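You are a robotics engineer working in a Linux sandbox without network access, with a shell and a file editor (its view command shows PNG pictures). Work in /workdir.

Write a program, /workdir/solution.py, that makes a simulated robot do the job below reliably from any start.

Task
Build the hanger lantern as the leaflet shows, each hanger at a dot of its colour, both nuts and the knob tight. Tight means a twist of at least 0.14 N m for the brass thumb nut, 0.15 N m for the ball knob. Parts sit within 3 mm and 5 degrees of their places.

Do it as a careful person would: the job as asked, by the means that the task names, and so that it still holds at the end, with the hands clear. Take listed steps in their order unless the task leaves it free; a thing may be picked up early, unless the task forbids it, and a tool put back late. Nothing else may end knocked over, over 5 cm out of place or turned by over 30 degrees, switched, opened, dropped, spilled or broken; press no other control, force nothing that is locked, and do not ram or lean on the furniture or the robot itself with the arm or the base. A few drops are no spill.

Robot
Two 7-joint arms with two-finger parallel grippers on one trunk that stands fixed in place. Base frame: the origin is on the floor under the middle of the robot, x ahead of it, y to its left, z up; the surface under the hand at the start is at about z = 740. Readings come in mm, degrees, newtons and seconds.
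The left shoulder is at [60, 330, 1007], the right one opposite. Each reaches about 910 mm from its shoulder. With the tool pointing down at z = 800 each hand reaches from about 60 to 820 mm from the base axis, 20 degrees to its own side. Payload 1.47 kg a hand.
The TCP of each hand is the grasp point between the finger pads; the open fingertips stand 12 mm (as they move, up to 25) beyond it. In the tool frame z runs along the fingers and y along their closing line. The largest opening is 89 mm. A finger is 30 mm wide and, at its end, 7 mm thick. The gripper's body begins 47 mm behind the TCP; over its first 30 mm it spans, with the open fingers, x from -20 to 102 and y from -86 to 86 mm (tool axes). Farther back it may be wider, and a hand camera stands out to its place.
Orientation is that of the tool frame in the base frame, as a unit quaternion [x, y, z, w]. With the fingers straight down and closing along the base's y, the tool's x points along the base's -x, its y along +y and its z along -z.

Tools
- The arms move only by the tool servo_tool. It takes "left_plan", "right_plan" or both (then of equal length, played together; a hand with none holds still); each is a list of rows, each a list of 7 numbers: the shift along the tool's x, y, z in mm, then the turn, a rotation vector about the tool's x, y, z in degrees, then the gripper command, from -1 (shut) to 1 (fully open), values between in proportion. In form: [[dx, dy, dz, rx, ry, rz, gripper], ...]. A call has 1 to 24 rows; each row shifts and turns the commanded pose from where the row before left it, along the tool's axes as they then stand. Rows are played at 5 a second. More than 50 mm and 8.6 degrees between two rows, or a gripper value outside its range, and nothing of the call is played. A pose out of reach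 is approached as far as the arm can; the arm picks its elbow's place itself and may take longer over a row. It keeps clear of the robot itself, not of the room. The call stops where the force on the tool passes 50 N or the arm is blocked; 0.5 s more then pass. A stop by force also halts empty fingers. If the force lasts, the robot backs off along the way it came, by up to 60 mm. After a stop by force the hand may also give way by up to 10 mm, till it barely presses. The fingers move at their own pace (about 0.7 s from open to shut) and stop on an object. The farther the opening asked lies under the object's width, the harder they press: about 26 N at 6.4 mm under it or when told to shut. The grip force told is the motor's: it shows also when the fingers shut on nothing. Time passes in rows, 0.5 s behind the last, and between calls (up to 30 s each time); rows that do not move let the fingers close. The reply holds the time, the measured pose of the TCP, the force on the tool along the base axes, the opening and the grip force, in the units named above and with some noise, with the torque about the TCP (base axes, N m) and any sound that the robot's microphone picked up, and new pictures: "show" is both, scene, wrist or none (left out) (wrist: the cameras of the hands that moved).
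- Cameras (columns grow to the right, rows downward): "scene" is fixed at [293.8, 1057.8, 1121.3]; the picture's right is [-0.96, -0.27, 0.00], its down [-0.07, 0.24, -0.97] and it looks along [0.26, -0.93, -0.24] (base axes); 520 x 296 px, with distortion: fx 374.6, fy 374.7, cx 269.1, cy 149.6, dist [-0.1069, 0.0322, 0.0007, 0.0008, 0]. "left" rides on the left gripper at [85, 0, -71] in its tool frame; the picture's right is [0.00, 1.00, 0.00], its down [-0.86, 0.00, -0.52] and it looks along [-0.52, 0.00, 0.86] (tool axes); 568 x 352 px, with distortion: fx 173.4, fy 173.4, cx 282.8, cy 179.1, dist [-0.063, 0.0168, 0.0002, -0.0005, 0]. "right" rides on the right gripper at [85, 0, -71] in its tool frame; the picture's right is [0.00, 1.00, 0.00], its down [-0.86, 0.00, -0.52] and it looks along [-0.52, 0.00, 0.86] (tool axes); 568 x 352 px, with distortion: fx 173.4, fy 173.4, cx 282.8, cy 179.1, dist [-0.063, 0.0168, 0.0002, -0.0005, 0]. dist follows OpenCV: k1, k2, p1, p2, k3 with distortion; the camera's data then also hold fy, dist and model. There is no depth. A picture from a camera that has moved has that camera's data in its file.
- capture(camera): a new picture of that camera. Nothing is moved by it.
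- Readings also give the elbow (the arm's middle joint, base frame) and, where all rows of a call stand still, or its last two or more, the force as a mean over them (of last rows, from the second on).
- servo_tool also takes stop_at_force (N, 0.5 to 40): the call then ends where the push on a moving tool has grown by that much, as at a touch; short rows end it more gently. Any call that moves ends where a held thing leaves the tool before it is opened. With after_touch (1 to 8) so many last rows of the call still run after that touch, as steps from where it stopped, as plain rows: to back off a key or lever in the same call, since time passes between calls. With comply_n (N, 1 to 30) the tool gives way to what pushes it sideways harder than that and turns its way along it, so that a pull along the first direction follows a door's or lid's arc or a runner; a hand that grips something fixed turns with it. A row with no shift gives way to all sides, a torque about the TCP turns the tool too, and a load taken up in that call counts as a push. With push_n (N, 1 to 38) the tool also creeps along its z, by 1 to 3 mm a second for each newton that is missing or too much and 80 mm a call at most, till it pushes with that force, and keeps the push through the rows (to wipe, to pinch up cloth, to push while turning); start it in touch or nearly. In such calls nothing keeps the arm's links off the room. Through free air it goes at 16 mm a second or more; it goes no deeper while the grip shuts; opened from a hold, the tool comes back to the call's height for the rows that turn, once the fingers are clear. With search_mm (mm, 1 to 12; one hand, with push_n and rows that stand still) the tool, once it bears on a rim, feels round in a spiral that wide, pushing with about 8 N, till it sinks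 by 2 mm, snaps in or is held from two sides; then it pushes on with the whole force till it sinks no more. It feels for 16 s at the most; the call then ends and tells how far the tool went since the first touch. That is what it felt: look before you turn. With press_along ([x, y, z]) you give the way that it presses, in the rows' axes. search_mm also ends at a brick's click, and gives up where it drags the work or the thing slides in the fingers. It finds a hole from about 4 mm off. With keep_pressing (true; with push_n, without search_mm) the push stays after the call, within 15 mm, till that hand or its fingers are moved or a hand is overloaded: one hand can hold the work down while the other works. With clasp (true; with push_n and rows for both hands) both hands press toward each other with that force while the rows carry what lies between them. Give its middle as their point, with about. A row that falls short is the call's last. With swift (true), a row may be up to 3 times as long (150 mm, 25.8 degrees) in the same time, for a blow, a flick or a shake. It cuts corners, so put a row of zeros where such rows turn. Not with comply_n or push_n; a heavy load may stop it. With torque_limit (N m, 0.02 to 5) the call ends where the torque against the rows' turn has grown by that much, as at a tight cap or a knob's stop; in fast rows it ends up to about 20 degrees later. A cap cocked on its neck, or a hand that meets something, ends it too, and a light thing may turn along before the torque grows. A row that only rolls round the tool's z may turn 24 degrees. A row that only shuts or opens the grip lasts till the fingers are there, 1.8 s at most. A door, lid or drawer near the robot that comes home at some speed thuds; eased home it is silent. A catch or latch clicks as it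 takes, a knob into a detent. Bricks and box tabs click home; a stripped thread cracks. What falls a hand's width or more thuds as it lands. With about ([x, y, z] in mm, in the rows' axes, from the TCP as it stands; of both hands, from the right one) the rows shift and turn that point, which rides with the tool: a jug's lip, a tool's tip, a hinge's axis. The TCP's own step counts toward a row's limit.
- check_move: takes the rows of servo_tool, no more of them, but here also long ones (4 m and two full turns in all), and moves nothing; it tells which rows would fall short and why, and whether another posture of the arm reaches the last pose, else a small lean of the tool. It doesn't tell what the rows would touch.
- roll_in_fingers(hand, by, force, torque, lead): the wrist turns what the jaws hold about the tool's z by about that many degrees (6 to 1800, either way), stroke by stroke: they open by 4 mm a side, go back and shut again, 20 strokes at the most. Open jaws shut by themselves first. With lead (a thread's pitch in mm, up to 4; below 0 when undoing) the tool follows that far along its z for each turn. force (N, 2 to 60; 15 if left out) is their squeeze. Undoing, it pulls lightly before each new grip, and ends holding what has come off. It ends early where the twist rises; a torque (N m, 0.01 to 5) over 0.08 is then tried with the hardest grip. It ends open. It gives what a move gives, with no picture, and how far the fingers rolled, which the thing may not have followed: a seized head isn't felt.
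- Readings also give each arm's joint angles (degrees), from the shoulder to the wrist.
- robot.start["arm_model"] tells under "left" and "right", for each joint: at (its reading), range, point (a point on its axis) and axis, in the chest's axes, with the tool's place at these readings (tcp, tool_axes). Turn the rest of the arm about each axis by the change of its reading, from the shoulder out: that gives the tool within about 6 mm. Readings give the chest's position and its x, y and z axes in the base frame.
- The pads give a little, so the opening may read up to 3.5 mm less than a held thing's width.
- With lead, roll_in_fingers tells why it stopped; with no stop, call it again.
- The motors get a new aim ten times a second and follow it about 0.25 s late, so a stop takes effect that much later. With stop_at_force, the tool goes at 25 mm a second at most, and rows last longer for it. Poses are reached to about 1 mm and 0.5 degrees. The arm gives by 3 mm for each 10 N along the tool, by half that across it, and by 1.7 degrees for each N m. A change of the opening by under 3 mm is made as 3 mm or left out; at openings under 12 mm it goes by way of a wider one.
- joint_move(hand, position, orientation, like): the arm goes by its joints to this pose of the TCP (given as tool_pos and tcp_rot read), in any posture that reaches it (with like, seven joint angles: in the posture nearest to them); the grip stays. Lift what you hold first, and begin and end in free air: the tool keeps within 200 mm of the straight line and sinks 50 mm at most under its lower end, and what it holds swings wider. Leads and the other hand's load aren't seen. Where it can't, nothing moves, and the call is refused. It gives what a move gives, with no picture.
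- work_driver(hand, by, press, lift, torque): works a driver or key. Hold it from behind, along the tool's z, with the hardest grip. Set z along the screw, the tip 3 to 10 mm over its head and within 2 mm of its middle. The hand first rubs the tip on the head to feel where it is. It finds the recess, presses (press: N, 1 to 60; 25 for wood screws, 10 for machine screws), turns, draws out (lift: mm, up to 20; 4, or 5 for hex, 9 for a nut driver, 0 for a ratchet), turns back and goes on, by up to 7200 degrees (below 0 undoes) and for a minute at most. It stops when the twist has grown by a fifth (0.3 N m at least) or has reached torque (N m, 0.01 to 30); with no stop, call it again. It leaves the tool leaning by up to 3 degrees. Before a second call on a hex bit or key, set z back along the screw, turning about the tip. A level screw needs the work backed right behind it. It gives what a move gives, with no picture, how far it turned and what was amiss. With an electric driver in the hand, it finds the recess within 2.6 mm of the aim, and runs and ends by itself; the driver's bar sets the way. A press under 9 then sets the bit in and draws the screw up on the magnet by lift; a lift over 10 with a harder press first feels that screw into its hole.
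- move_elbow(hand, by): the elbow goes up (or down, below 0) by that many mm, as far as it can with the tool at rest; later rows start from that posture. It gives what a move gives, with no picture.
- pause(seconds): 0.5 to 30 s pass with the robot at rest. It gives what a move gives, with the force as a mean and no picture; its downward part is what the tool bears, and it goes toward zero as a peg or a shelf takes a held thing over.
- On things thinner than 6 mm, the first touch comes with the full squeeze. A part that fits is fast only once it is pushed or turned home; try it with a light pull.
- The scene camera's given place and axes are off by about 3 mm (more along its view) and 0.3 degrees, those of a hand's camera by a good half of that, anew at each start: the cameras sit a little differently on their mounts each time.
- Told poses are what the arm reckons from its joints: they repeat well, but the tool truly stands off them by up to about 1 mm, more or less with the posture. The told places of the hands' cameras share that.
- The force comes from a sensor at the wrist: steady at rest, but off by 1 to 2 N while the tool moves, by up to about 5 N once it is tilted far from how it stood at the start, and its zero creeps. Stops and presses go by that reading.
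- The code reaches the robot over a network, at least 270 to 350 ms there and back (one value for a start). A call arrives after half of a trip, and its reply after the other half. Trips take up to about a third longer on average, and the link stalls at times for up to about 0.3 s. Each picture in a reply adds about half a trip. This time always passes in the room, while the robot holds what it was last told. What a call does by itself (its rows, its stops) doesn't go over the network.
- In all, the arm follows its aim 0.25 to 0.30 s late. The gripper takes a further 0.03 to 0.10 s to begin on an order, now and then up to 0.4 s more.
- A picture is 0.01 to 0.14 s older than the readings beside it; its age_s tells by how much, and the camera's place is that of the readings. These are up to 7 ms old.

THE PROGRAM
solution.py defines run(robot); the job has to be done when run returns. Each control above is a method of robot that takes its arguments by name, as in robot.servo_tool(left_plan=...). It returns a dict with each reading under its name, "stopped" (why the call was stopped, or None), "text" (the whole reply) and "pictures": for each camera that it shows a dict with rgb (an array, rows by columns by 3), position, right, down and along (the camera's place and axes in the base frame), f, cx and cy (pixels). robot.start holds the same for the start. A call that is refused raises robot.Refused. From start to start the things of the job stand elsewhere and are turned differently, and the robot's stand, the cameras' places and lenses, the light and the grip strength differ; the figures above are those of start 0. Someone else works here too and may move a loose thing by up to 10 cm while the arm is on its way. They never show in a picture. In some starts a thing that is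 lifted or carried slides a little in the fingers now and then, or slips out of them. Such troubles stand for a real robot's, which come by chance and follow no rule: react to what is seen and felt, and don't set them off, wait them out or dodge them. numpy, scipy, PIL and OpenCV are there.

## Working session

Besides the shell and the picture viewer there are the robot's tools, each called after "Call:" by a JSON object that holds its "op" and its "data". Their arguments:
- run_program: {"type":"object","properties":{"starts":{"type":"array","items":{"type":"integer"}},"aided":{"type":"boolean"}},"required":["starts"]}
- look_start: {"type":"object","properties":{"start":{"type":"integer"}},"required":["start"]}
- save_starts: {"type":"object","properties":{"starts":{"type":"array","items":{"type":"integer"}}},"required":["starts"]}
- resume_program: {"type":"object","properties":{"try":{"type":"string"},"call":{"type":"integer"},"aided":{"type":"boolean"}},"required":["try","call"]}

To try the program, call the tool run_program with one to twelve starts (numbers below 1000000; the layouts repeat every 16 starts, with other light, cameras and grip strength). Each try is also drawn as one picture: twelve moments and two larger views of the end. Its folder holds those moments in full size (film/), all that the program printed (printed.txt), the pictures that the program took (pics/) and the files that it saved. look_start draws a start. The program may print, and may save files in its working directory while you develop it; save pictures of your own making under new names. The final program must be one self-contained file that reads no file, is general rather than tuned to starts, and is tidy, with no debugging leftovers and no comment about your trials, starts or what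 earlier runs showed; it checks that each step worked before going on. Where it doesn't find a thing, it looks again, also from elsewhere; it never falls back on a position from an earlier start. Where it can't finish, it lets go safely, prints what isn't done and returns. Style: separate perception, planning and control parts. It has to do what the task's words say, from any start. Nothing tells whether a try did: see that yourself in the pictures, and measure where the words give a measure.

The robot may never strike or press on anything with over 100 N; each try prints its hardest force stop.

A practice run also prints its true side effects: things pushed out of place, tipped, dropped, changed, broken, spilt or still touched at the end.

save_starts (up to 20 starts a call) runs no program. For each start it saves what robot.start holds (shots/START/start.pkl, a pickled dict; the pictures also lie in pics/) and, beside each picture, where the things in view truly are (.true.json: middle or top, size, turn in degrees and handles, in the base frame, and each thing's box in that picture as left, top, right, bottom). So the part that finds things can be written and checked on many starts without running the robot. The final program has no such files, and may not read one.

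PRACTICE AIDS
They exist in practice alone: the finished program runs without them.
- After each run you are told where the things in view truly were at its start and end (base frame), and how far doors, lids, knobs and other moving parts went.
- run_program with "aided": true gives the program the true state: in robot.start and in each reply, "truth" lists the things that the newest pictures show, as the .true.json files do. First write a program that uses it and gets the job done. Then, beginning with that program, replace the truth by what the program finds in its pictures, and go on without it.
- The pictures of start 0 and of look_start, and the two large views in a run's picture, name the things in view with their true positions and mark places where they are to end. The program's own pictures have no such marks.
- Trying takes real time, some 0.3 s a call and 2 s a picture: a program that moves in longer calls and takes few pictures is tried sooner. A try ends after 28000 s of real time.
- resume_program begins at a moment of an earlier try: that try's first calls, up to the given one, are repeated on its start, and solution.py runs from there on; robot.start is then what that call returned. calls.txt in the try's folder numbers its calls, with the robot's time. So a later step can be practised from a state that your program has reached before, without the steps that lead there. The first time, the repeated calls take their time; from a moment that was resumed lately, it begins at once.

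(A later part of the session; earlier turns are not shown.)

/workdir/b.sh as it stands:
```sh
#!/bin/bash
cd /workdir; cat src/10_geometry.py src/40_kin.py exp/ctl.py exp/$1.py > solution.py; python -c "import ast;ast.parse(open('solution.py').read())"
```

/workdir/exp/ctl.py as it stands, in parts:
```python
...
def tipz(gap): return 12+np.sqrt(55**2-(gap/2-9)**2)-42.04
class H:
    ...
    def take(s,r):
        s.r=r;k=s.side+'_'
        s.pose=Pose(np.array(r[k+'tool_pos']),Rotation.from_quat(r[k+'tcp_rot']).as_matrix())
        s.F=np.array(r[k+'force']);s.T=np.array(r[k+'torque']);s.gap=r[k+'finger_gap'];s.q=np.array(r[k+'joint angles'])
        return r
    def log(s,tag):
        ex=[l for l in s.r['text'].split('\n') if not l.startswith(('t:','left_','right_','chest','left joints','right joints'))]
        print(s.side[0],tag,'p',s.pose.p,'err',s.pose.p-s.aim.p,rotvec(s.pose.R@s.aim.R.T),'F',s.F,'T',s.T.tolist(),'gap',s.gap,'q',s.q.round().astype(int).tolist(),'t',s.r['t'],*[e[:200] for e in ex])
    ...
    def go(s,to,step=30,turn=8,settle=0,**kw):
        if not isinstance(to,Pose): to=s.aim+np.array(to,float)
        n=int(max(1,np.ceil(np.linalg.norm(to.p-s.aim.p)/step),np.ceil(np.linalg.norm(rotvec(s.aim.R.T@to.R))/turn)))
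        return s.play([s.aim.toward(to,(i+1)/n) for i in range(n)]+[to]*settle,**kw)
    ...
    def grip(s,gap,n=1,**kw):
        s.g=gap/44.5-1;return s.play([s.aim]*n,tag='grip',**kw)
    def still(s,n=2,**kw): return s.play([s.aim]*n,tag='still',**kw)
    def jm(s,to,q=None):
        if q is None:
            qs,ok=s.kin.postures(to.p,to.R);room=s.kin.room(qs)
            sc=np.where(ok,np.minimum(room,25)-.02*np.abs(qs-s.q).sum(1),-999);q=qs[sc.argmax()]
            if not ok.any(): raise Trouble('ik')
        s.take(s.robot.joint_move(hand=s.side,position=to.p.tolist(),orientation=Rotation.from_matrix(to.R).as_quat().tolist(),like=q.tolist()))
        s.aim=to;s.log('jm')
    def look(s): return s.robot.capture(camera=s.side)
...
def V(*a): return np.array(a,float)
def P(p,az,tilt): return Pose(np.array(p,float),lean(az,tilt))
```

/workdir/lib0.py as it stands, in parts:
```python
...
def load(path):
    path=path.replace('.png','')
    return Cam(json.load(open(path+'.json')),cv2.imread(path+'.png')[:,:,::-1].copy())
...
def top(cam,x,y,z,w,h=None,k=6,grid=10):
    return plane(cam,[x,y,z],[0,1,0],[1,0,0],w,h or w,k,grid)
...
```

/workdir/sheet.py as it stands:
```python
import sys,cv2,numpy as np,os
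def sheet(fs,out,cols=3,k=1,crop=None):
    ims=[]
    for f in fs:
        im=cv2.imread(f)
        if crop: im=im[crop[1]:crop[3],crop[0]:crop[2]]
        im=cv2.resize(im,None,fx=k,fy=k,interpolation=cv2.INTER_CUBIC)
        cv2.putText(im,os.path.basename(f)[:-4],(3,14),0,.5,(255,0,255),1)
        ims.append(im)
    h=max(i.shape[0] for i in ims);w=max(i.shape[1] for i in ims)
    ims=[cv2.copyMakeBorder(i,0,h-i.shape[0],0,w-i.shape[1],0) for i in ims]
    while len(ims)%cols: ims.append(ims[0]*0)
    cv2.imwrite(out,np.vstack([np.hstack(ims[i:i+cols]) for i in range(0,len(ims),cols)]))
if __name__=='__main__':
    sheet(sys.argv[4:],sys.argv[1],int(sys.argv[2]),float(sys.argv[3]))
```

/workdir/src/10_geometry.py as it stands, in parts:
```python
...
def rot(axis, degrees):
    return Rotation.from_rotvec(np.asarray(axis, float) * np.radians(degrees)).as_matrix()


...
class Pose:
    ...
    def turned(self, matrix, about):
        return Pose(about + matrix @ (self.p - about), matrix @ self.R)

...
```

Call:
{"op": "resume_program", "data": {"try": "009_start0", "call": 88, "aided": true}}

```text
start 0: the program ran to its end; ended at 610 s after 190 calls; force stops 0; side effects: none; picture: runs/014_start0/film.png
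truly, at the start (base frame, mm): battery candle middle [425.0, 74.0, 799.0], turned -23.0 degrees; frosted sleeve middle [667.0, 210.0, 816.0], turned -90.0 degrees; wooden bead middle [405.0, 138.0, 757.0], turned 82.0 degrees; wooden bead middle [381.0, 244.0, 757.0], turned -171.0 degrees; slotted disc middle [434.0, 399.0, 790.0], turned -18.0 degrees; yellow hanger middle [453.0, -220.0, 877.0], turned 0.0 degrees; teal hanger middle [453.0, -275.0, 877.0], turned 0.0 degrees; yellow hanger middle [453.0, -330.0, 877.0], turned 0.0 degrees; teal hanger middle [453.0, -385.0, 877.0], turned 0.0 degrees; yellow hanger middle [593.0, -220.0, 877.0], turned 0.0 degrees; teal hanger middle [593.0, -275.0, 877.0], turned 0.0 degrees; yellow hanger middle [593.0, -330.0, 877.0], turned 0.0 degrees; teal hanger middle [593.0, -385.0, 877.0], turned 0.0 degrees; tin lid middle [642.0, 353.0, 766.0], turned -90.0 degrees; brass thumb nut middle [506.0, 222.0, 755.0], turned 137.0 degrees; brass thumb nut middle [464.0, 144.0, 755.0], turned -61.0 degrees
truly, at the end (base frame, mm): frosted sleeve middle [567.0, 5.0, 838.0], turned 154.0 degrees; slotted disc middle [568.0, 5.0, 1004.0], turned 176.0 degrees; yellow hanger middle [453.0, -220.0, 877.0], turned 0.0 degrees; teal hanger middle [453.0, -275.0, 877.0], turned 0.0 degrees; yellow hanger middle [453.0, -330.0, 877.0], turned 0.0 degrees; teal hanger middle [453.0, -385.0, 877.0], turned 0.0 degrees; yellow hanger middle [593.0, -220.0, 877.0], turned 0.0 degrees; teal hanger middle [593.0, -275.0, 877.0], turned 0.0 degrees; yellow hanger middle [593.0, -330.0, 877.0], turned 0.0 degrees; teal hanger middle [593.0, -385.0, 877.0], turned 0.0 degrees; tin lid middle [568.0, 6.0, 1010.0], turned -148.0 degrees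; brass thumb nut middle [464.0, 144.0, 755.0], turned -61.0 degrees; ball knob middle [568.0, 5.0, 1042.0], turned -88.0 degrees; lantern base middle [568.0, 5.0, 870.0], turned 176.0 degrees; hanger lantern board middle [555.0, 5.0, 757.0], turned -90.0 degrees
```

```bash
cd /workdir; cat runs/014_start0/log.txt | grep -v "464.0, 144\|^l back\|^l grip" | sed 's/ q \[[^]]*\]//; s/ err [^F]*F/ F/; s/stopped in row/STOP/; s/truth//; s/  */ /g' | cut -c1-125
```

```text
l go p [ 566.4 50.9 1054. ] F [-0.4 -0.2 -0.3] T [0.04, -0.09, 0.0] gap 29.6 t 251.6
l jm p [ 567.9 51.2 1050.8] F [-0.2 -0.1 0. ] T [0.03, -0.04, 0.0] gap 29.6 t 257.1
l go p [ 567.2 50.8 1011.1] F [-0.5 -0.2 0.2] T [0.04, -0.1, 0.01] gap 29.6 t 258.5
 brass thumb nut [569.0, 52.0, 986.0] -107.0 0 [980.0, 992.0]
l still p [ 567.3 51.4 1005.3] F [0.3 1.8 0. ] T [0.02, -0.05, 0.03] gap 20.0 t 308.1
l turn p [ 567.5 51.5 1005.3] F [ 0.1 0.4 -0.4] T [0.05, -0.06, 0.03] gap 20.0 t 309.8
l turn p [ 567.6 51.5 1005.2] F [-0.3 0.4 -0.3] T [0.0, -0.13, -0.01] gap 20.0 t 311.5
l turn p [ 567.7 51.5 1005.2] F [-0.6 0.1 -0.1] T [-0.02, -0.07, -0.01] gap 20.0 t 313.1
l turn p [ 568. 51.5 1005.2] F [1.6 0.9 2.1] T [0.04, -0.11, 0.03] gap 19.7 t 314.8
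l turn p [ 567.9 51.1 1005.2] F [ 0.9 -0.4 2.2] T [-0.01, -0.09, 0.06] gap 19.7 t 316.4
l turn p [ 568. 51.1 1005.1] F [-0.1 -0.5 2.5] T [-0.01, -0.07, 0.1] gap 19.7 t 318.1
 brass thumb nut [569.0, 52.0, 985.0] 144.0 0 [979.0, 991.0]
 lantern base [568.0, 6.0, 870.0] -91.0 0 [749.0, 991.0]
l go p [ 566.8 50.6 1004.8] F [-1.6 -0.2 2.8] T [-0.02, -0.03, -0.02] gap 26.1 t 321.7
l still p [ 567.7 51.3 1004.9] F [-1.8 1.5 0.3] T [0.0, -0.1, -0.01] gap 19.7 t 324.4
l turn p [ 568.3 50.8 1005.1] F [2.3 0.4 1.1] T [-0.14, -0.14, 0.13] gap 19.7 t 326.1
l turn p [ 568.1 49.3 1005. ] F [ 2.1 -1.4 0.8] T [-0.11, -0.06, 0.14] gap 19.7 t 327.7
l turn p [ 568. 49.6 1004.9] F [ 1.3 -1.6 1.4] T [-0.16, -0.2, 0.18] gap 20.0 t 329.4
l turn p [ 568. 50.1 1004.7] F [ 1.9 -1.6 1.6] T [-0.1, -0.12, 0.12] gap 19.7 t 331.0
l turn p [ 568. 50.2 1004.7] F [ 1.7 -2.1 1.5] T [-0.18, -0.09, 0.19] gap 19.7 t 332.7
l turn p [ 568.3 51.2 1004.9] F [ 2.2 -0.6 1.9] T [-0.2, -0.11, 0.09] gap 19.7 t 334.4
 brass thumb nut [568.0, 52.0, 985.0] 71.0 0 [979.0, 991.0]
 lantern base [567.0, 6.0, 870.0] -92.0 0 [749.0, 991.0]
l go p [ 567.8 51.3 1004.7] F [-1.6 1.2 2.8] T [-0.04, -0.07, -0.02] gap 25.5 t 338.1
l still p [ 567.8 51.1 1004.9] F [-0.3 -0.2 3. ] T [-0.01, -0.08, -0.03] gap 20.0 t 341.0
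l turn p [ 568.2 50.3 1004.6] F [ 0.7 -2.2 2.3] T [-0.13, -0.09, 0.11] gap 19.7 t 342.7
l turn p [ 567.8 50.4 1004.5] F [ 1. -2.7 2.2] T [-0.09, -0.1, 0.1] gap 19.7 t 344.4
l turn p [ 567.9 51.1 1004.7] F [-0.4 -1.2 3.2] T [0.0, -0.1, 0.15] gap 20.0 t 346.0
l turn p [ 568.6 51.8 1004.7] F [ 2.4 -1.1 2.6] T [-0.03, -0.1, 0.17] gap 19.7 t 347.7
l turn p [ 569. 51.6 1004.8] F [ 1.9 -1.5 2.2] T [-0.17, -0.2, 0.11] gap 19.7 t 349.4
l turn p [ 568.7 51. 1004.8] F [ 2.1 -0.7 3.7] T [-0.22, -0.1, 0.12] gap 19.7 t 351.0
 brass thumb nut [569.0, 51.0, 985.0] 50.0 0 [979.0, 991.0]
 lantern base [566.0, 5.0, 870.0] -93.0 0 [749.0, 991.0]
l go p [ 567.3 50.4 1004.5] F [-2.2 0.5 3.8] T [-0.06, -0.03, -0.02] gap 25.5 t 355.2
l still p [ 568.4 51.5 1004.8] F [0.8 0. 3.1] T [0.01, -0.07, 0.01] gap 20.0 t 357.9
l turn p [ 568.7 50.6 1004.8] F [ 2.3 -1.8 3. ] T [-0.17, -0.03, 0.18] gap 20.0 t 359.6
l turn p [ 568.4 50.6 1004.8] F [ 1.5 -0.5 3.4] T [-0.08, -0.07, 0.15] gap 19.7 t 361.2
l turn p [ 568.2 50.8 1004.8] F [ 0. -0.9 3.6] T [-0.02, -0.11, 0.08] gap 19.7 t 362.9
l turn p [ 567.9 50.4 1004.8] F [-0.4 -0.4 3.5] T [-0.15, -0.12, 0.14] gap 19.7 t 364.5
l turn p [ 567.8 50.9 1004.8] F [ 0.5 -0.7 3.5] T [-0.13, -0.04, 0.16] gap 20.0 t 366.2
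l turn p [ 568. 50.7 1004.8] F [ 0.8 -0.7 3.5] T [-0.17, -0.08, 0.15] gap 20.0 t 367.8
 brass thumb nut [570.0, 52.0, 985.0] 39.0 0 [979.0, 991.0]
 lantern base [566.0, 6.0, 870.0] -94.0 0 [749.0, 991.0]
l go p [ 567.4 51.6 1004.7] F [-2.7 1.1 4.4] T [-0.04, -0.01, -0.05] gap 25.5 t 372.0
l still p [ 568.1 52.1 1004.7] F [-0.6 1.2 4.1] T [0.0, -0.02, 0.02] gap 19.7 t 374.8
l turn p [ 569.4 50.5 1004.7] F [ 2.7 -0.5 3.1] T [-0.12, 0.01, 0.09] gap 19.7 t 376.4
l turn p [ 569.2 50.1 1004.9] F [ 2.7 -2.1 3. ] T [-0.08, -0.01, 0.16] gap 20.0 t 378.1
l turn p [ 569.1 50.4 1004.9] F [ 3.3 -1.5 3. ] T [-0.11, -0.1, 0.2] gap 20.0 t 379.7
l turn p [ 569.3 50.1 1004.8] F [ 2.9 -1.7 4.1] T [-0.06, -0.05, 0.18] gap 20.0 t 381.4
l turn p [ 568.6 50. 1004.8] F [ 2.2 -2.9 4.3] T [-0.12, -0.08, 0.2] gap 20.0 t 383.0
l turn p [ 567.6 49.4 1004.6] F [-0.2 -2. 4.8] T [-0.08, -0.03, 0.13] gap 19.7 t 384.7
 brass thumb nut [570.0, 51.0, 985.0] 37.0 0 [979.0, 991.0]
 lantern base [566.0, 5.0, 870.0] -95.0 0 [749.0, 991.0]
l go p [ 567.5 51.8 1004.2] F [-1.9 2.5 5.1] T [0.03, -0.05, -0.02] gap 25.5 t 389.4
l go p [ 567.6 51.2 1061.2] F [-0.2 -0.3 -0.7] T [0.08, -0.05, 0.0] gap 25.5 t 390.7
 slotted disc [566.0, 5.0, 1004.0] -95.0 0 [971.0, 1037.0]
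 brass thumb nut [570.0, 51.0, 986.0] 39.0 0 [980.0, 992.0]
 lantern base [566.0, 5.0, 870.0] -95.0 0 [749.0, 991.0]
l jm p [ 430.1 300.4 1100.1] F [-0.1 -0.4 -0.2] T [0.08, -0.05, 0.01] gap 25.5 t 395.1
r grip p [ 380.1 -230.2 1120. ] F [ 0.1 -0.2 0.2] T [0.03, 0.02, 0.0] gap 36.0 t 396.5
r jm p [ 567.1 4.6 1078.5] F [ 0.4 -0.8 0.2] T [0.12, 0.07, 0.01] gap 36.0 t 398.7
r go p [ 567.5 3.9 1054. ] F [ 0.5 -0.7 -0.3] T [0.11, 0.07, 0.01] gap 36.0 t 399.9
r go p [ 567.6 4.3 1009. ] F [ 0.5 -0.6 0.7] T [0.1, 0.09, 0.0] gap 36.0 t 401.7
r grip p [ 567.6 4.7 1008.5] F [1.1 1.3 0.5] T [0.01, 0.08, -0.03] gap 24.1 t 403.0
r still p [ 567.6 4.7 1008.6] F [0.5 1.5 0.4] T [0.04, 0.05, -0.01] gap 24.1 t 404.5
r go p [ 567.5 5.2 1008.8] F [-0.3 1.2 0.3] T [0.06, 0.02, -0.17] gap 23.5 t 406.5
r go p [ 566.6 4.9 1008.9] F [-1.6 -0.8 0.4] T [0.07, 0.09, -0.06] gap 24.1 t 409.1
 slotted disc [566.0, 4.0, 1003.0] -93.0 0 [970.0, 1037.0]
 lantern base [566.0, 4.0, 870.0] -94.0 0 [749.0, 991.0]
r go p [ 567.4 4.4 1008.8] F [ 0.1 -0.5 0.2] T [0.08, 0.01, 0.06] gap 23.5 t 413.2
 slotted disc [568.0, 4.0, 1003.0] -151.0 0 [970.0, 1037.0]
 lantern base [568.0, 4.0, 870.0] -151.0 0 [749.0, 991.0]
r grip p [ 567.4 4.4 1008.8] F [ 0.1 -0.5 0.1] T [0.07, 0.01, 0.01] gap 36.0 t 414.6
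r go p [ 567.5 4.5 1068.1] F [ 0.9 -0.6 0.1] T [0.1, 0.14, 0.01] gap 36.0 t 415.8
 slotted disc [568.0, 4.0, 1004.0] -151.0 0 [971.0, 1037.0]
 lantern base [568.0, 4.0, 870.0] -151.0 0 [749.0, 991.0]
r jm p [ 379.6 -230.4 1119.6] F [ 0.2 -0.1 0.3] T [0.02, 0.03, -0.01] gap 36.0 t 418.1
l jm p [642.2 353.2 900.4] F [-0.8 -0.1 -0.5] T [0.04, -0.13, 0.01] gap 45.5 t 421.4
l go p [642.2 352.8 841.4] F [-0.5 -0.3 -0.2] T [0.06, -0.1, -0.01] gap 45.5 t 423.1
l go p [642.1 352.9 791.2] F [-0.4 -0.2 0. ] T [0.04, -0.09, 0.0] gap 45.2 t 425.1
l go p [641.5 353.1 891.2] F [-1. 0.1 -0.8] T [0.01, -0.14, 0.0] gap 31.9 t 428.3
 tin lid [642.0, 354.0, 866.0] -90.0 0 [849.0, 883.0]
l go p [ 602.3 303.3 1080.9] F [-0.4 -0.4 -1.2] T [0.08, -0.08, 0.0] gap 31.9 t 430.8
l jm p [ 567.9 6.6 1094.9] F [-0.7 -0.1 -0.6] T [0.04, -0.12, 0.01] gap 31.9 t 433.2
l go p [ 567.5 5.2 1086. ] F [-0.3 -0.1 -1. ] T [0.02, -0.07, 0.0] gap 31.9 t 435.5
 slotted disc [568.0, 4.0, 1004.0] -151.0 0 [971.0, 1037.0]
 tin lid [568.0, 6.0, 1060.0] -115.0 0 [1043.0, 1078.0]
l touch p [ 567.8 4.4 1035.3] F [-0.6 -0.1 0.3] T [0.03, -0.08, 0.0] gap 31.9 t 439.7 STOP 15 (left hand): the force on the t
 tin lid [569.0, 5.0, 1010.0] -115.0 0 [993.0, 1027.0]
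l go p [ 567.7 4.6 1074.6] F [-0.5 -0.2 -0.1] T [0.03, -0.09, 0.0] gap 42.0 t 442.7
 tin lid [569.0, 5.0, 1010.0] -115.0 0 [993.0, 1027.0]
 lantern base [568.0, 4.0, 870.0] -151.0 0 [749.0, 991.0]
l jm p [ 500.2 249.9 1080.4] F [-0.5 -0.2 -0.4] T [0.06, -0.08, 0.0] gap 42.0 t 444.9
l jm p [584.7 177.7 935.6] F [-0.6 -0.2 -0.3] T [0.03, -0.1, 0.01] gap 42.0 t 446.4
l go p [585.1 177.7 820.5] F [-0.5 0. -0.2] T [0.01, -0.1, 0.0] gap 38.0 t 449.6
l go p [585.3 177.5 785.8] F [-0.6 -0.1 -0.5] T [0.02, -0.1, 0.0] gap 38.0 t 451.4
l go p [585. 178.4 885.6] F [-1. 0. -0.7] T [0.02, -0.17, -0.01] gap 27.5 t 454.7
 ball knob [584.0, 179.0, 864.0] 95.0 0 [848.0, 879.0]
l go p [ 565. 237.7 1086.1] F [-0.5 -0.3 -0.2] T [0.05, -0.09, 0.0] gap 27.5 t 457.9
l jm p [ 567.7 5.2 1090.5] F [-0.3 -0.1 -0.6] T [0.03, -0.06, 0.0] gap 27.5 t 462.1
l go p [ 567. 5. 1080.1] F [-0.6 -0.2 -0.6] T [0.04, -0.11, 0.0] gap 27.5 t 463.6
 tin lid [569.0, 5.0, 1010.0] -115.0 0 [993.0, 1027.0]
 ball knob [568.0, 5.0, 1059.0] -165.0 0 [1043.0, 1074.0]
l touch p [ 567.9 5. 1074.3] F [-0.7 -0.4 0.5] T [0.09, -0.12, 0.0] gap 27.5 t 466.8 STOP 11 (left hand): the force on the to
 ball knob [569.0, 5.0, 1053.0] -164.0 0 [1037.0, 1068.0]
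l turn p [ 567.4 4.8 1072.1] F [ 0.2 -2.4 -0.6] T [-0.02, -0.15, 0.0] gap 27.5 t 470.3
l turn p [ 568.1 4.8 1071.8] F [ 0.1 -1.1 -0.9] T [-0.04, -0.17, 0.0] gap 27.5 t 472.8
 ball knob [569.0, 5.0, 1050.0] -41.0 6 [1033.0, 1067.0]
 lantern base [568.0, 4.0, 870.0] -151.0 0 [749.0, 991.0]
l turn p [ 567. 4.9 1071. ] F [ 0.1 -2.6 0.1] T [0.0, -0.12, -0.02] gap 27.3 t 482.4
l turn p [ 567.4 5.7 1071. ] F [-3.2 0.3 1. ] T [0.07, -0.04, 0.01] gap 27.3 t 484.9
l turn p [ 567.3 6. 1071. ] F [-2.9 1.2 1.5] T [-0.01, 0.02, 0.02] gap 26.7 t 494.0
l turn p [ 568.1 7.3 1070.3] F [-0.7 2.1 1.3] T [0.05, -0.1, 0.0] gap 26.7 t 496.4
 ball knob [568.0, 7.0, 1047.0] -154.0 0 [1031.0, 1063.0]
 lantern base [568.0, 6.0, 870.0] -153.0 0 [749.0, 991.0]
l turn p [ 567.2 6.1 1069.6] F [-2.9 1.1 1.1] T [0.06, -0.02, 0.01] gap 27.3 t 505.7
l turn p [ 568.4 6.5 1069. ] F [-0.4 2.6 1.4] T [0.12, -0.05, 0.02] gap 27.3 t 508.1
l turn p [ 567.4 5.7 1068.7] F [-2.7 1.5 1.2] T [0.07, -0.04, 0.03] gap 27.3 t 516.8
l turn p [ 568. 6.6 1068.2] F [0.6 2.2 2. ] T [0.07, -0.05, 0.02] gap 27.3 t 519.2
 ball knob [568.0, 6.0, 1046.0] 87.0 0 [1030.0, 1061.0]
 lantern base [569.0, 6.0, 870.0] -153.0 0 [749.0, 991.0]
l turn p [ 567. 5.7 1067.6] F [-2. 2.2 1. ] T [0.0, -0.01, 0.03] gap 27.3 t 528.5
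l turn p [ 568.1 6.3 1067.4] F [0.3 2. 1.8] T [0.11, -0.03, 0.02] gap 27.3 t 530.9
l turn p [ 567. 5.7 1066.5] F [-1.8 1.7 1.7] T [0.11, -0.01, 0.03] gap 27.3 t 539.6
l turn p [ 568. 6.1 1066.3] F [0.9 2.3 1.9] T [0.08, -0.03, 0.0] gap 27.3 t 542.0
 ball knob [568.0, 6.0, 1044.0] -33.0 0 [1029.0, 1060.0]
 lantern base [568.0, 6.0, 870.0] -153.0 0 [749.0, 991.0]
l turn p [ 567.2 5.7 1065.2] F [-0.7 0.2 -0.5] T [0.07, -0.1, -0.02] gap 27.3 t 551.7
l turn p [ 567.9 5.9 1064.9] F [1. 2. 1.8] T [0.01, -0.05, -0.03] gap 27.3 t 554.2
l turn p [ 567.7 5.5 1064.4] F [-0.6 -0.5 -0.9] T [0.07, -0.08, -0.02] gap 27.3 t 563.6
l turn p [ 567.7 5.7 1064.1] F [-0.6 -0.4 2.3] T [0.11, -0.09, -0.03] gap 27.3 t 566.1
 ball knob [568.0, 6.0, 1043.0] -154.0 0 [1027.0, 1058.0]
 lantern base [568.0, 6.0, 870.0] -153.0 0 [749.0, 991.0]
l turn p [ 567.4 5.4 1063. ] F [-0.1 -0.6 -0.7] T [0.14, -0.05, -0.03] gap 26.7 t 575.4
l turn p [ 567.6 5.8 1062.9] F [-1.3 0.2 -0.4] T [0.0, -0.15, -0.02] gap 26.7 t 578.2
l turn p [ 567.7 5.4 1062.7] F [-0.3 0.3 -0.5] T [-0.01, -0.01, -0.12] gap 26.7 t 585.6 STOP 3 (left hand): the torque grew b
 ball knob [568.0, 6.0, 1042.0] -49.0 0 [1027.0, 1058.0]
 lantern base [569.0, 6.0, 870.0] -164.0 0 [749.0, 991.0]
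l still p [ 567.7 5.4 1062.7] F [-0.4 0.5 -0.6] T [0.02, -0.11, -0.02] gap 26.7 t 587.6
l tight p [ 567.6 5.3 1062.7] F [-0.7 -0.2 -0.9] T [0.05, -0.11, 0.14] gap 26.7 t 589.5
l tight p [ 568. 5.2 1062.7] F [ 1.4 -0.4 -0.3] T [0.15, -0.15, 0.02] gap 27.3 t 591.3
l tight p [ 567.2 4.8 1062.9] F [-2. 0. -0.4] T [0.08, -0.11, 0.08] gap 27.3 t 593.2
l tight p [ 567.1 5.3 1062.9] F [-0.6 0.3 -0.8] T [0.05, -0.09, 0.19] gap 27.5 t 595.0
l tight p [ 566.7 4.9 1062.9] F [-2.8 0.2 -0.5] T [0.06, -0.06, 0.12] gap 27.5 t 596.9
l tight p [ 567.8 5.7 1062.7] F [-1.6 1.9 0. ] T [0.16, -0.04, 0.1] gap 27.3 t 598.8
l tight p [ 567. 5.5 1062.7] F [-1.5 1.4 -0.6] T [0.12, -0.01, 0.19] gap 27.5 t 600.6
l tight p [ 567.6 5.7 1063. ] F [-1.9 1.4 -0.3] T [0.09, -0.03, 0.12] gap 27.5 t 602.5
l tight p [ 567.6 5.6 1062.9] F [ 0.9 1.5 -0.3] T [0.09, -0.17, 0.05] gap 27.3 t 604.3
l tight p [ 566.8 4.8 1062.3] F [-1.1 -0.6 -0.8] T [0.09, -0.01, 0.11] gap 26.7 t 606.1
 ball knob [568.0, 5.0, 1042.0] -88.0 0 [1027.0, 1058.0]
 lantern base [567.0, 5.0, 870.0] 176.0 0 [749.0, 991.0]
l go p [ 566.8 4.9 1102.7] F [-0.7 -0.5 -0.6] T [0.09, -0.1, -0.01] gap 39.1 t 609.3
 tin lid [568.0, 6.0, 1010.0] -148.0 0 [993.0, 1027.0]
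 ball knob [568.0, 5.0, 1042.0] -88.0 0 [1027.0, 1058.0]
 lantern base [568.0, 5.0, 870.0] 176.0 0 [749.0, 991.0]
```

View /workdir/runs/014_start0/film.png

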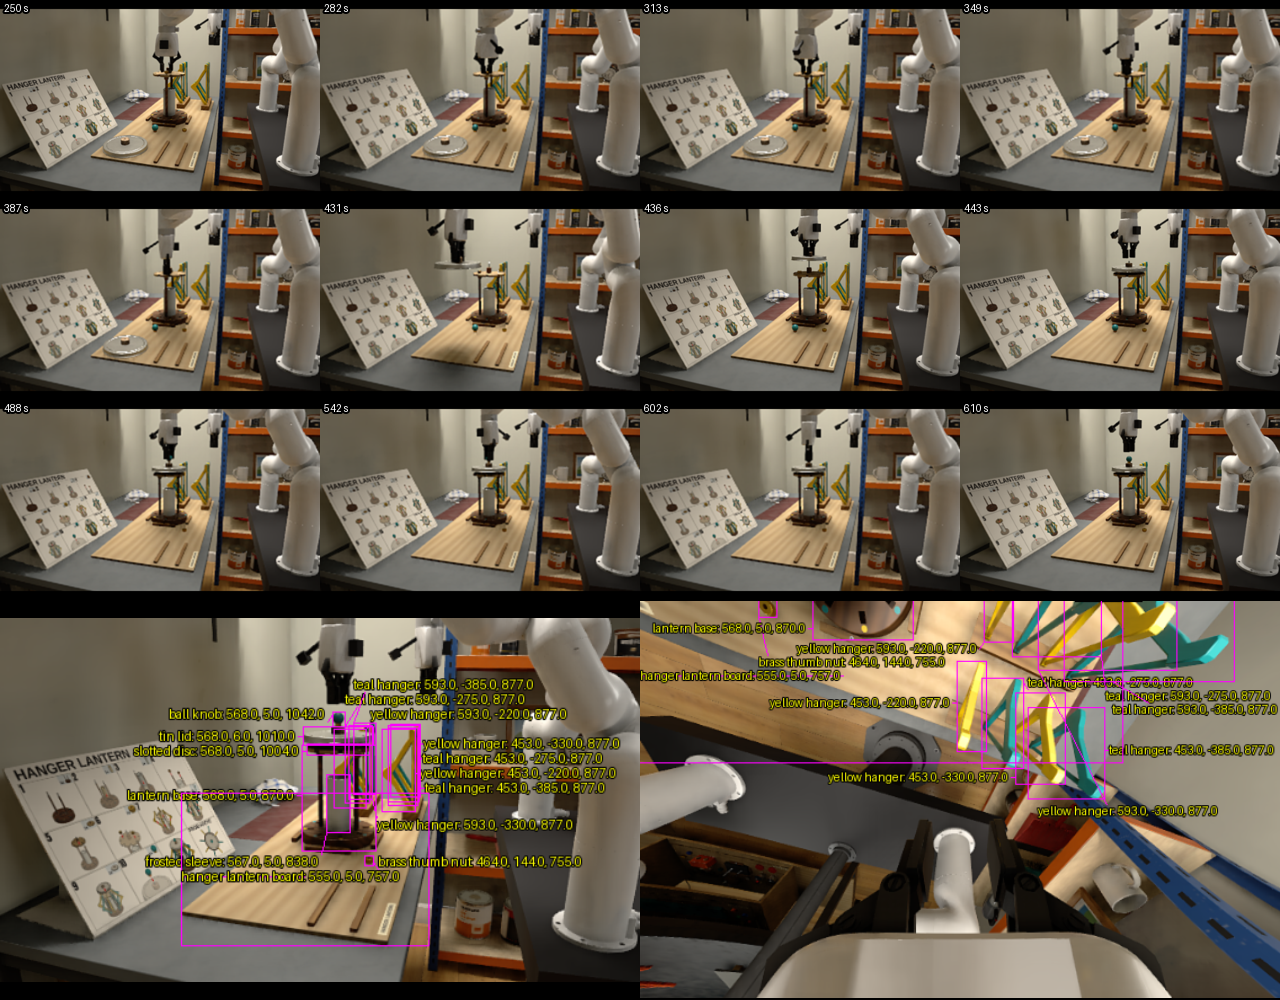

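```bash
cd /workdir
cat > exp/e7.py <<'E'
import sys
B=V(567.5,4.5,0)
def rows(deg,dz,gap,n): return [[0,0,dz/n,0,0,deg/n,gap/44.5-1]]*n
def nut(L):
    for t in L.look().get('truth',[]):
        if ('nut' in t['name'] and t['centre'][2]>900) or 'base' in t['name']: print('   ',t['name'],t['centre'],t['yaw'],t['tilt'])
def run(robot):
    sys.stdout=open('log.txt','w',buffering=1)
    L=H(robot,'left',gap=30);R=H(robot,'right')
    c=V(567.8,51.2,0)
    L.go(V(0,0,40));z=1010.8
    L.jm(P(c+(z+40)*Z,140,0));L.go(P(c+z*Z,140,0),settle=1)
    for i in range(13):
        plan=rows(0,0,14,1)+rows(120,1/3,14,5)+rows(0,0,14,1)+rows(0,0,26,1)+rows(-120,0,26,5)
        r=L.take(robot.servo_tool(left_plan=plan));L.aim=L.aim-Z/3
    L.log('seat');nut(L)
    for i in range(2):
        r=L.take(robot.roll_in_fingers(hand='left',by=240,force=60,torque=0.3));L.aim=L.pose;L.g=L.gap/44.5-1;L.log('roll');nut(L)
    L.go(P(c+1006.6*Z,140,0),turn=8,settle=1)
    for i in range(4):
        plan=rows(0,0,0,1)+rows(120,0,0,5)+rows(0,0,0,1)+rows(0,0,26,1)+rows(-120,0,26,5)
        r=L.take(robot.servo_tool(left_plan=plan));L.log('fast');nut(L)
    L.grip(0);L.still(2);print('finger force',L.r['left_finger_force'])
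    out=[]
    for i in range(18):
        L.aim=L.aim.turned(rot(Z,-3),L.aim.p)
        L.take(robot.servo_tool(left_plan=rows(3,0,0,1)+rows(0,0,0,2)));out.append((L.T[2].item(),L.gap))
    print(out);nut(L)
    out=[]
    for i in range(6):
        L.take(robot.pause(seconds=.5));out.append(L.T[2].item())
    print(out,L.r['text'])
    L.grip(30);L.go(50*Z)
    # pin spanner
    L.grip(78);tz=tipz(78)
    g=P(B+(981.5+tz)*Z,0+62,0)
    L.jm(g+55*Z);L.go(g+35*Z,settle=1,show='wrist');nut(L);L.go(g,step=12,settle=1,show='wrist',stop_at_force=4)
    for a in (20,35,50,80,110):
        L.go(g.turned(rot(Z,-a),B),turn=12,settle=2,tag=f'span{a}');nut(L)
    L.go(45*Z,show='wrist');nut(L)
E
./b.sh e7
```

```text
(no output)
```

Call:
{"op": "resume_program", "data": {"try": "009_start0", "call": 88, "aided": true}}

```text
start 0: the program ran to its end; ended at 459 s after 76 calls; force stops 0; side effects: none; picture: runs/015_start0/film.png
truly, at the start (base frame, mm): battery candle middle [425.0, 74.0, 799.0], turned -23.0 degrees; frosted sleeve middle [667.0, 210.0, 816.0], turned -90.0 degrees; wooden bead middle [405.0, 138.0, 757.0], turned 82.0 degrees; wooden bead middle [381.0, 244.0, 757.0], turned -171.0 degrees; slotted disc middle [434.0, 399.0, 790.0], turned -18.0 degrees; yellow hanger middle [453.0, -220.0, 877.0], turned 0.0 degrees; teal hanger middle [453.0, -275.0, 877.0], turned 0.0 degrees; yellow hanger middle [453.0, -330.0, 877.0], turned 0.0 degrees; teal hanger middle [453.0, -385.0, 877.0], turned 0.0 degrees; yellow hanger middle [593.0, -220.0, 877.0], turned 0.0 degrees; teal hanger middle [593.0, -275.0, 877.0], turned 0.0 degrees; yellow hanger middle [593.0, -330.0, 877.0], turned 0.0 degrees; teal hanger middle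 [593.0, -385.0, 877.0], turned 0.0 degrees; tin lid middle [642.0, 353.0, 766.0], turned -90.0 degrees; brass thumb nut middle [506.0, 222.0, 755.0], turned 137.0 degrees; brass thumb nut middle [464.0, 144.0, 755.0], turned -61.0 degrees
truly, at the end (base frame, mm): frosted sleeve middle [570.0, 7.0, 838.0], turned 171.0 degrees; slotted disc middle [569.0, 7.0, 1004.0], turned -165.0 degrees; yellow hanger middle [453.0, -220.0, 877.0], turned 0.0 degrees; teal hanger middle [453.0, -275.0, 877.0], turned 0.0 degrees; yellow hanger middle [453.0, -330.0, 877.0], turned 0.0 degrees; teal hanger middle [453.0, -385.0, 877.0], turned 0.0 degrees; yellow hanger middle [593.0, -220.0, 877.0], turned 0.0 degrees; teal hanger middle [593.0, -275.0, 877.0], turned 0.0 degrees; yellow hanger middle [593.0, -330.0, 877.0], turned 0.0 degrees; teal hanger middle [593.0, -385.0, 877.0], turned 0.0 degrees; tin lid middle [643.0, 353.0, 766.0], turned -90.0 degrees; brass thumb nut middle [614.0, 18.0, 986.0], turned 1.0 degrees; brass thumb nut middle [464.0, 144.0, 755.0], turned -61.0 degrees; ball knob middle [585.0, 178.0, 764.0], turned 95.0 degrees; lantern base middle [569.0, 7.0, 870.0], turned -166.0 degrees; hanger lantern board middle [555.0, 5.0, 757.0], turned -90.0 degrees
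```

```bash
cd /workdir; cat runs/015_start0/log.txt | sed 's/ q \[[^]]*\]//; s/ err [^F]*F/ F/; s/stopped in row/STOP/; s/truth//; s/  */ /g' | cut -c1-420 | grep -v "^right_\|^chest"
```

```text
l go p [ 566.4 50.9 1054. ] F [-0.4 -0.2 -0.3] T [0.04, -0.09, 0.0] gap 29.6 t 251.6
l jm p [ 567.6 51.6 1050.9] F [ 0. -0.4 -0.1] T [0.06, -0.02, 0.01] gap 29.6 t 257.0
l go p [ 567.7 51.5 1010.9] F [-0.2 -0.1 -0.1] T [0.03, -0.05, 0.0] gap 29.6 t 258.5
l seat p [ 567.3 51.1 1004.9] F [-1.5 0.5 2.4] T [0.01, -0.07, -0.03] gap 26.1 t 309.3
 brass thumb nut [570.0, 52.0, 985.0] 158.0 0
 lantern base [567.0, 6.0, 870.0] -94.0 0
l roll p [ 573.3 40.9 1004.9] F [-0.6 -0.4 0. ] T [0.07, -0.1, 0.0] gap 29.6 t 321.5 fingers rolled: 240.0 strokes: 2
 brass thumb nut [575.0, 48.0, 985.0] 69.0 0
 lantern base [565.0, 3.0, 870.0] -102.0 0
l roll p [ 570.9 26.5 1036.9] F [-0.8 -1.5 -2.2] T [0.12, -0.11, -0.02] gap 5.5 t 373.8 fingers rolled: 100.0 strokes: 2 stopped: the grip shut on nothing
 brass thumb nut [590.0, 65.0, 988.0] 59.0 4
 lantern base [573.0, 14.0, 876.0] -107.0 4
l go p [ 566.6 38.3 1038.1] F [ -6.1 -12.8 35.2] T [-0.91, 0.43, -0.19] gap 7.2 t 379.5
l fast p [ 569.2 52.6 1009.7] F [-0.2 -0.1 3.6] T [-0.01, -0.16, -0.02] gap 27.5 t 383.2
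 brass thumb nut [582.0, 49.0, 986.0] 61.0 0
 lantern base [569.0, 5.0, 870.0] -106.0 0
l fast p [ 569.4 52.6 1010.1] F [ 1.2 -0.3 4.4] T [0.03, -0.08, -0.01] gap 27.5 t 387.8
 brass thumb nut [582.0, 50.0, 986.0] 61.0 0
 lantern base [569.0, 6.0, 870.0] -106.0 0
l fast p [ 568.9 52.4 1009.5] F [ 1. -0.5 4.3] T [0.06, -0.17, -0.01] gap 28.1 t 392.7
 brass thumb nut [582.0, 50.0, 986.0] 60.0 0
 lantern base [569.0, 6.0, 870.0] -107.0 0
l fast p [ 568.8 52.4 1009.2] F [ 1.1 -0.3 4.5] T [0.03, -0.14, -0.02] gap 28.1 t 397.5
 brass thumb nut [582.0, 50.0, 986.0] 60.0 0
 lantern base [569.0, 6.0, 870.0] -107.0 0
l grip p [ 565.9 49. 1016.4] F [-6.9 -1.7 13.9] T [-0.01, -0.07, -0.04] gap 0.0 t 399.4
l still p [ 565.9 49.1 1016.3] F [-6.5 -1.9 13.9] T [0.04, -0.01, -0.07] gap 0.0 t 400.7
finger force 21.2
[(0.03, 0.0), (0.05, 0.0), (0.06, 0.0), (0.05, 0.0), (0.06, 0.0), (0.05, 0.0), (0.0, 0.0), (0.05, 0.0), (0.06, 0.0), (0.07, 0.0), (0.06, 0.0), (0.07, 0.0), (0.07, 0.0), (0.07, 0.0), (0.07, 0.0), (0.07, 0.0), (0.05, 0.0), (0.07, 0.0)]
 brass thumb nut [582.0, 50.0, 986.0] 60.0 0
[0.05, 0.05, 0.04, 0.04, 0.03, 0.04] t: 435.3
left_tool_pos: [568.9, 52.5, 1016.1]
left_tcp_rot: [0.725, 0.688, 0.003, 0.004]
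left_force: [-1.4, 1.0, 13.1]
left_mean force: [-1.4, 1.09, 13.06]
left_torque: [0.05, -0.14, 0.04]
left_finger_gap: 0.0
left_finger_force: 21.6
left_joint angles: [30.0, 20.1, -1.7, 82.9, 0.5, 76.4, 115.3]
left_elbow: [190.9, 256.0, 1264.1]
l grip p [ 568.5 52.6 1016.6] F [-1.6 -0.2 1.1] T [0.06, -0.11, 0.0] gap 29.6 t 437.6
l go p [ 567.7 52.1 1057.1] F [-0.5 0. 0. ] T [0.01, -0.1, 0.0] gap 29.9 t 438.9
l grip p [ 567.8 52.1 1057. ] F [-0.8 0.1 -0.3] T [0.01, -0.14, 0.0] gap 78.0 t 440.4
l jm p [ 567.4 3.9 1052.5] F [-0.5 0.1 -0.1] T [-0.01, -0.1, 0.0] gap 78.0 t 441.9
l go p [ 567.1 4.3 1032.3] F [-0.6 0. -0.2] T [0.01, -0.11, 0.0] gap 78.0 t 443.1
 brass thumb nut [583.0, 50.0, 986.0] 60.0 0
 lantern base [569.0, 6.0, 870.0] -107.0 0
l go p [567.3 4.7 997.2] F [-0.7 -0.1 -0.3] T [0.02, -0.11, 0.0] gap 78.0 t 446.2
l span20 p [567.3 4.5 997.6] F [-0.6 -0.3 -0.1] T [0.06, -0.11, 0.0] gap 78.0 t 448.0
 brass thumb nut [583.0, 50.0, 986.0] 60.0 0
 lantern base [569.0, 6.0, 870.0] -107.0 0
l span35 p [567.3 4.4 997. ] F [-0.6 0. -0.2] T [0.01, -0.12, 0.0] gap 78.0 t 450.1
 brass thumb nut [583.0, 50.0, 986.0] 60.0 0
 lantern base [569.0, 6.0, 870.0] -107.0 0
l span50 p [566.7 3.6 997.5] F [-3.8 0. 0.2] T [0.06, -0.08, 0.14] gap 78.0 t 452.3
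 brass thumb nut [583.0, 50.0, 986.0] 60.0 0
 lantern base [569.0, 6.0, 870.0] -107.0 0
l span80 p [566.5 4. 997.8] F [-3.1 0.5 0.4] T [-0.02, 0.0, 0.3] gap 78.3 t 454.6
 brass thumb nut [604.0, 38.0, 986.0] 32.0 1
 lantern base [570.0, 6.0, 871.0] -135.0 1
l span110 p [567.3 6.1 997.9] F [-3.4 1.8 0.9] T [0.08, -0.12, 0.26] gap 78.0 t 456.9
 brass thumb nut [616.0, 17.0, 986.0] 2.0 1
 lantern base [570.0, 6.0, 871.0] -165.0 1
l go p [ 567.6 4.2 1042.1] F [-0.7 -0.1 -0.3] T [0.03, -0.13, 0.0] gap 78.0 t 458.6
 brass thumb nut [614.0, 18.0, 986.0] 1.0 0
 lantern base [569.0, 7.0, 870.0] -166.0 0
```

```bash
cd /workdir
ls runs/012_start1; python - <<'E'
import glob,json,cv2,numpy as np
from lib0 import *
rows=[]
for s in (1,2,4,5,6,7,8,10,11,13,14,15):
    T={}
    for f in glob.glob(f'shots/{s}/pics/*.true.json'):
        for t in json.load(open(f))['things']: T[(t['name'],tuple(t['centre']))]=t
    items=sorted([t for t in T.values() if 'bead' in t['name'] or 'nut' in t['name']],key=lambda t:t['name'])
    cams=[load(f'runs/012_start{s}/pics/{n:03d}_left') for n in (8,12,14,17)]
    row=[]
    for t in items:
        for c in cams:
            row.append(top(c,*t['centre'][:2],t['foot_top_z'][1],44,k=2.5,grid=0))
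    while len(row)<16: row.append(row[0]*0)
    rows.append(np.hstack(row))
cv2.imwrite('v/a.png',np.vstack(rows))
E
```

```text
calls.txt
film
film.png
pics
printed.txt
solution.pyTraceback (most recent call last):
  File "<stdin>", line 9, in <module>
  File "/workdir/lib0.py", line 28, in load
    return Cam(json.load(open(path+'.json')),cv2.imread(path+'.png')[:,:,::-1].copy())
                         ~~~~^^^^^^^^^^^^^^
FileNotFoundError: [Errno 2] No such file or directory: 'runs/012_start2/pics/012_left.json'
```

View /workdir/v/a.png

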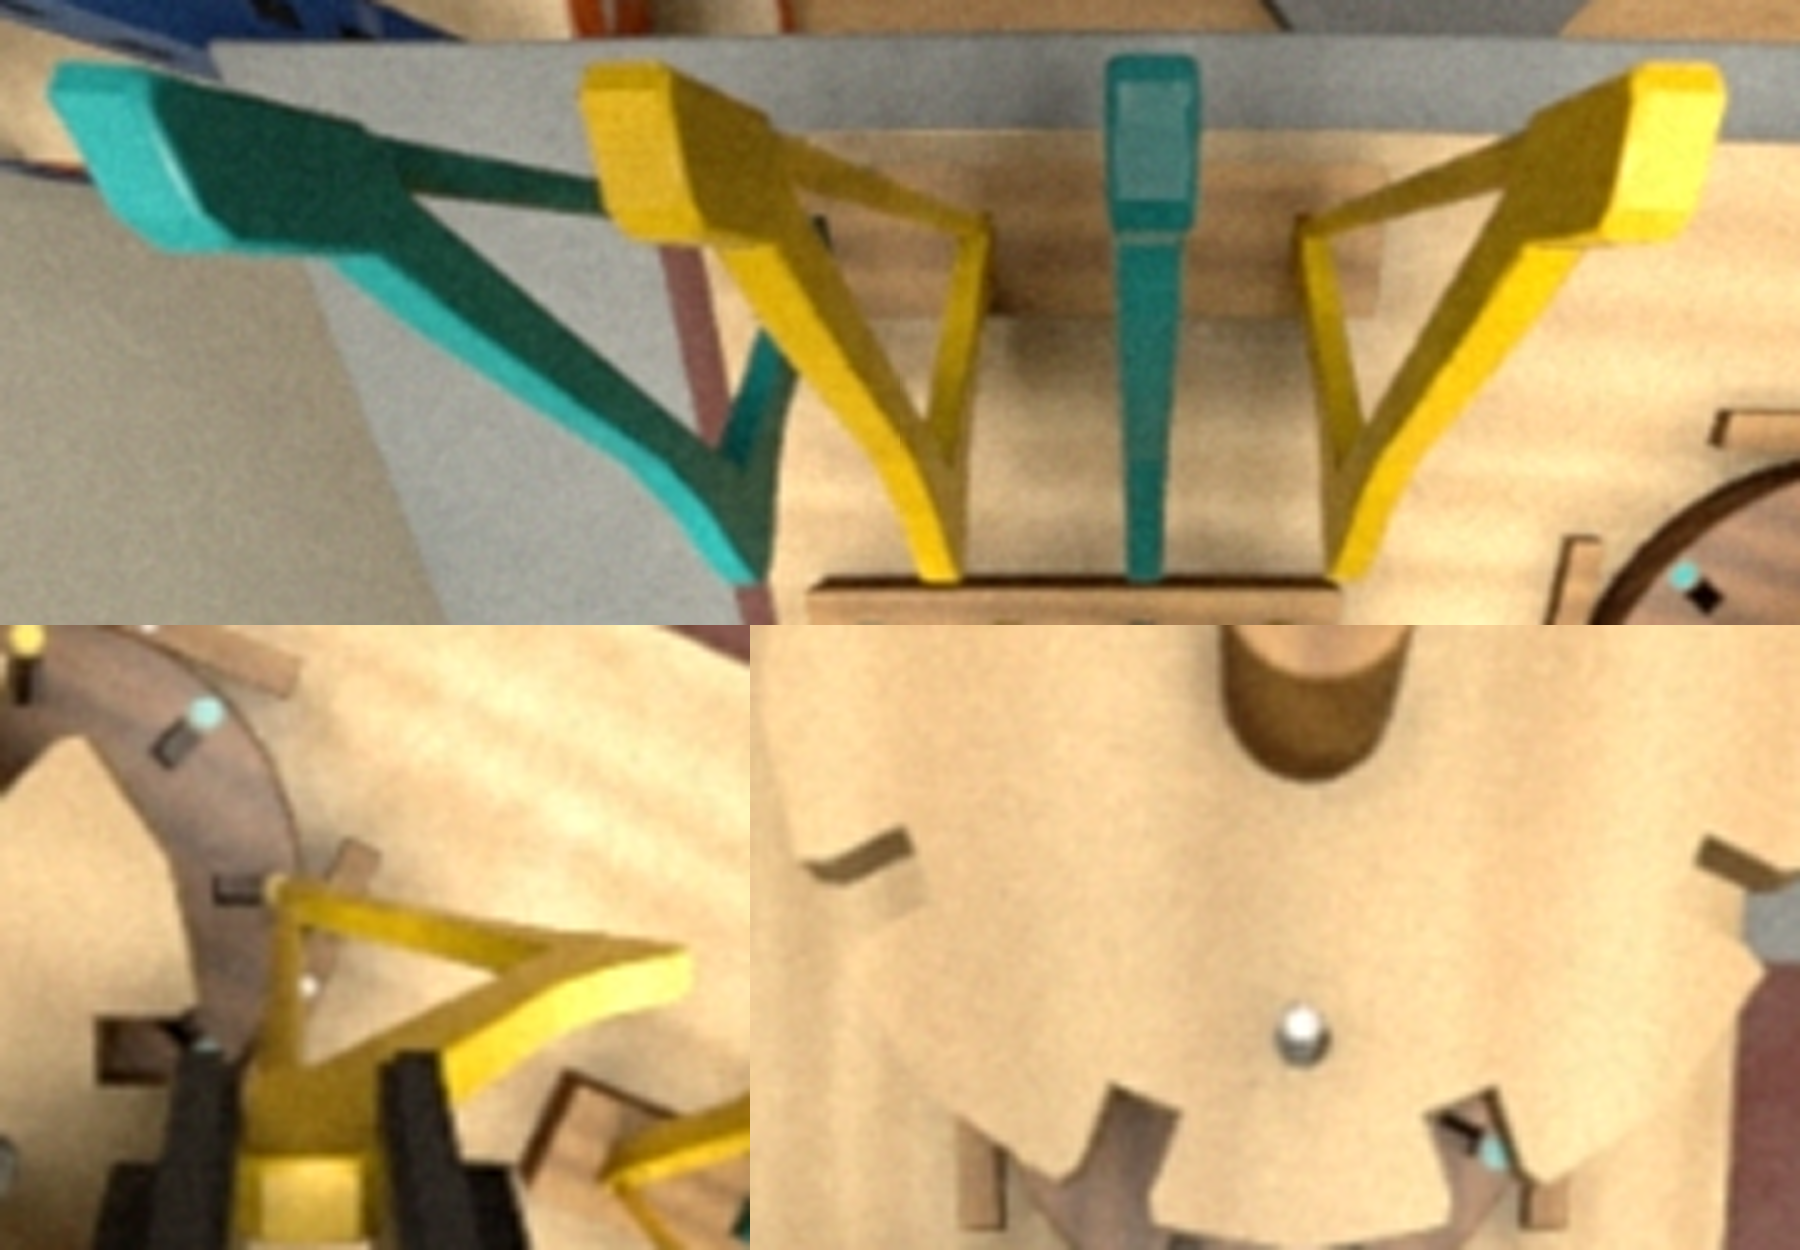

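```bash
cd /workdir; cat > data.py <<'E'
import glob,json
STARTS=(1,2,4,5,6,7,8,10,11,13,14,15)
def truth(s):
    T={}
    for f in glob.glob(f'/workdir/shots/{s}/pics/*.true.json'):
        for t in json.load(open(f))['things']: T[(t['name'],tuple(t['centre']))]=t
    return list(T.values())
def lefts(s): return sorted(glob.glob(f'/workdir/runs/012_start{s}/pics/*_left.png'))
def rights(s): return sorted(glob.glob(f'/workdir/runs/012_start{s}/pics/*_right.png'))
def base(s):
    h=[t['centre'] for t in truth(s) if 'hanger' in t['name']]
    return min(c[0] for c in h)+114,max(c[1] for c in h)+224
E
python - <<'E'
import cv2,numpy as np
from lib0 import *
from data import *
rows=[]
for s in STARTS:
    items=sorted([t for t in truth(s) if 'bead' in t['name'] or 'nut' in t['name']],key=lambda t:t['name'])
    cams=[load(f) for f in lefts(s)[-4:]]
    row=[]
    for t in items:
        for c in cams:
            row.append(top(c,*t['centre'][:2],t['foot_top_z'][1],44,k=2.5,grid=0))
    while len(row)<16: row.append(row[0]*0)
    rows.append(np.hstack(row))
cv2.imwrite('v/a.png',np.vstack(rows))
E
python sheet.py v/b.png 3 1 $(for s in 1 2 4 5 6 7 8 10 11 13 14 15; do ls runs/012_start$s/pics/*_left.png | sed -n 3p; done)
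```

```text
(no output)
```

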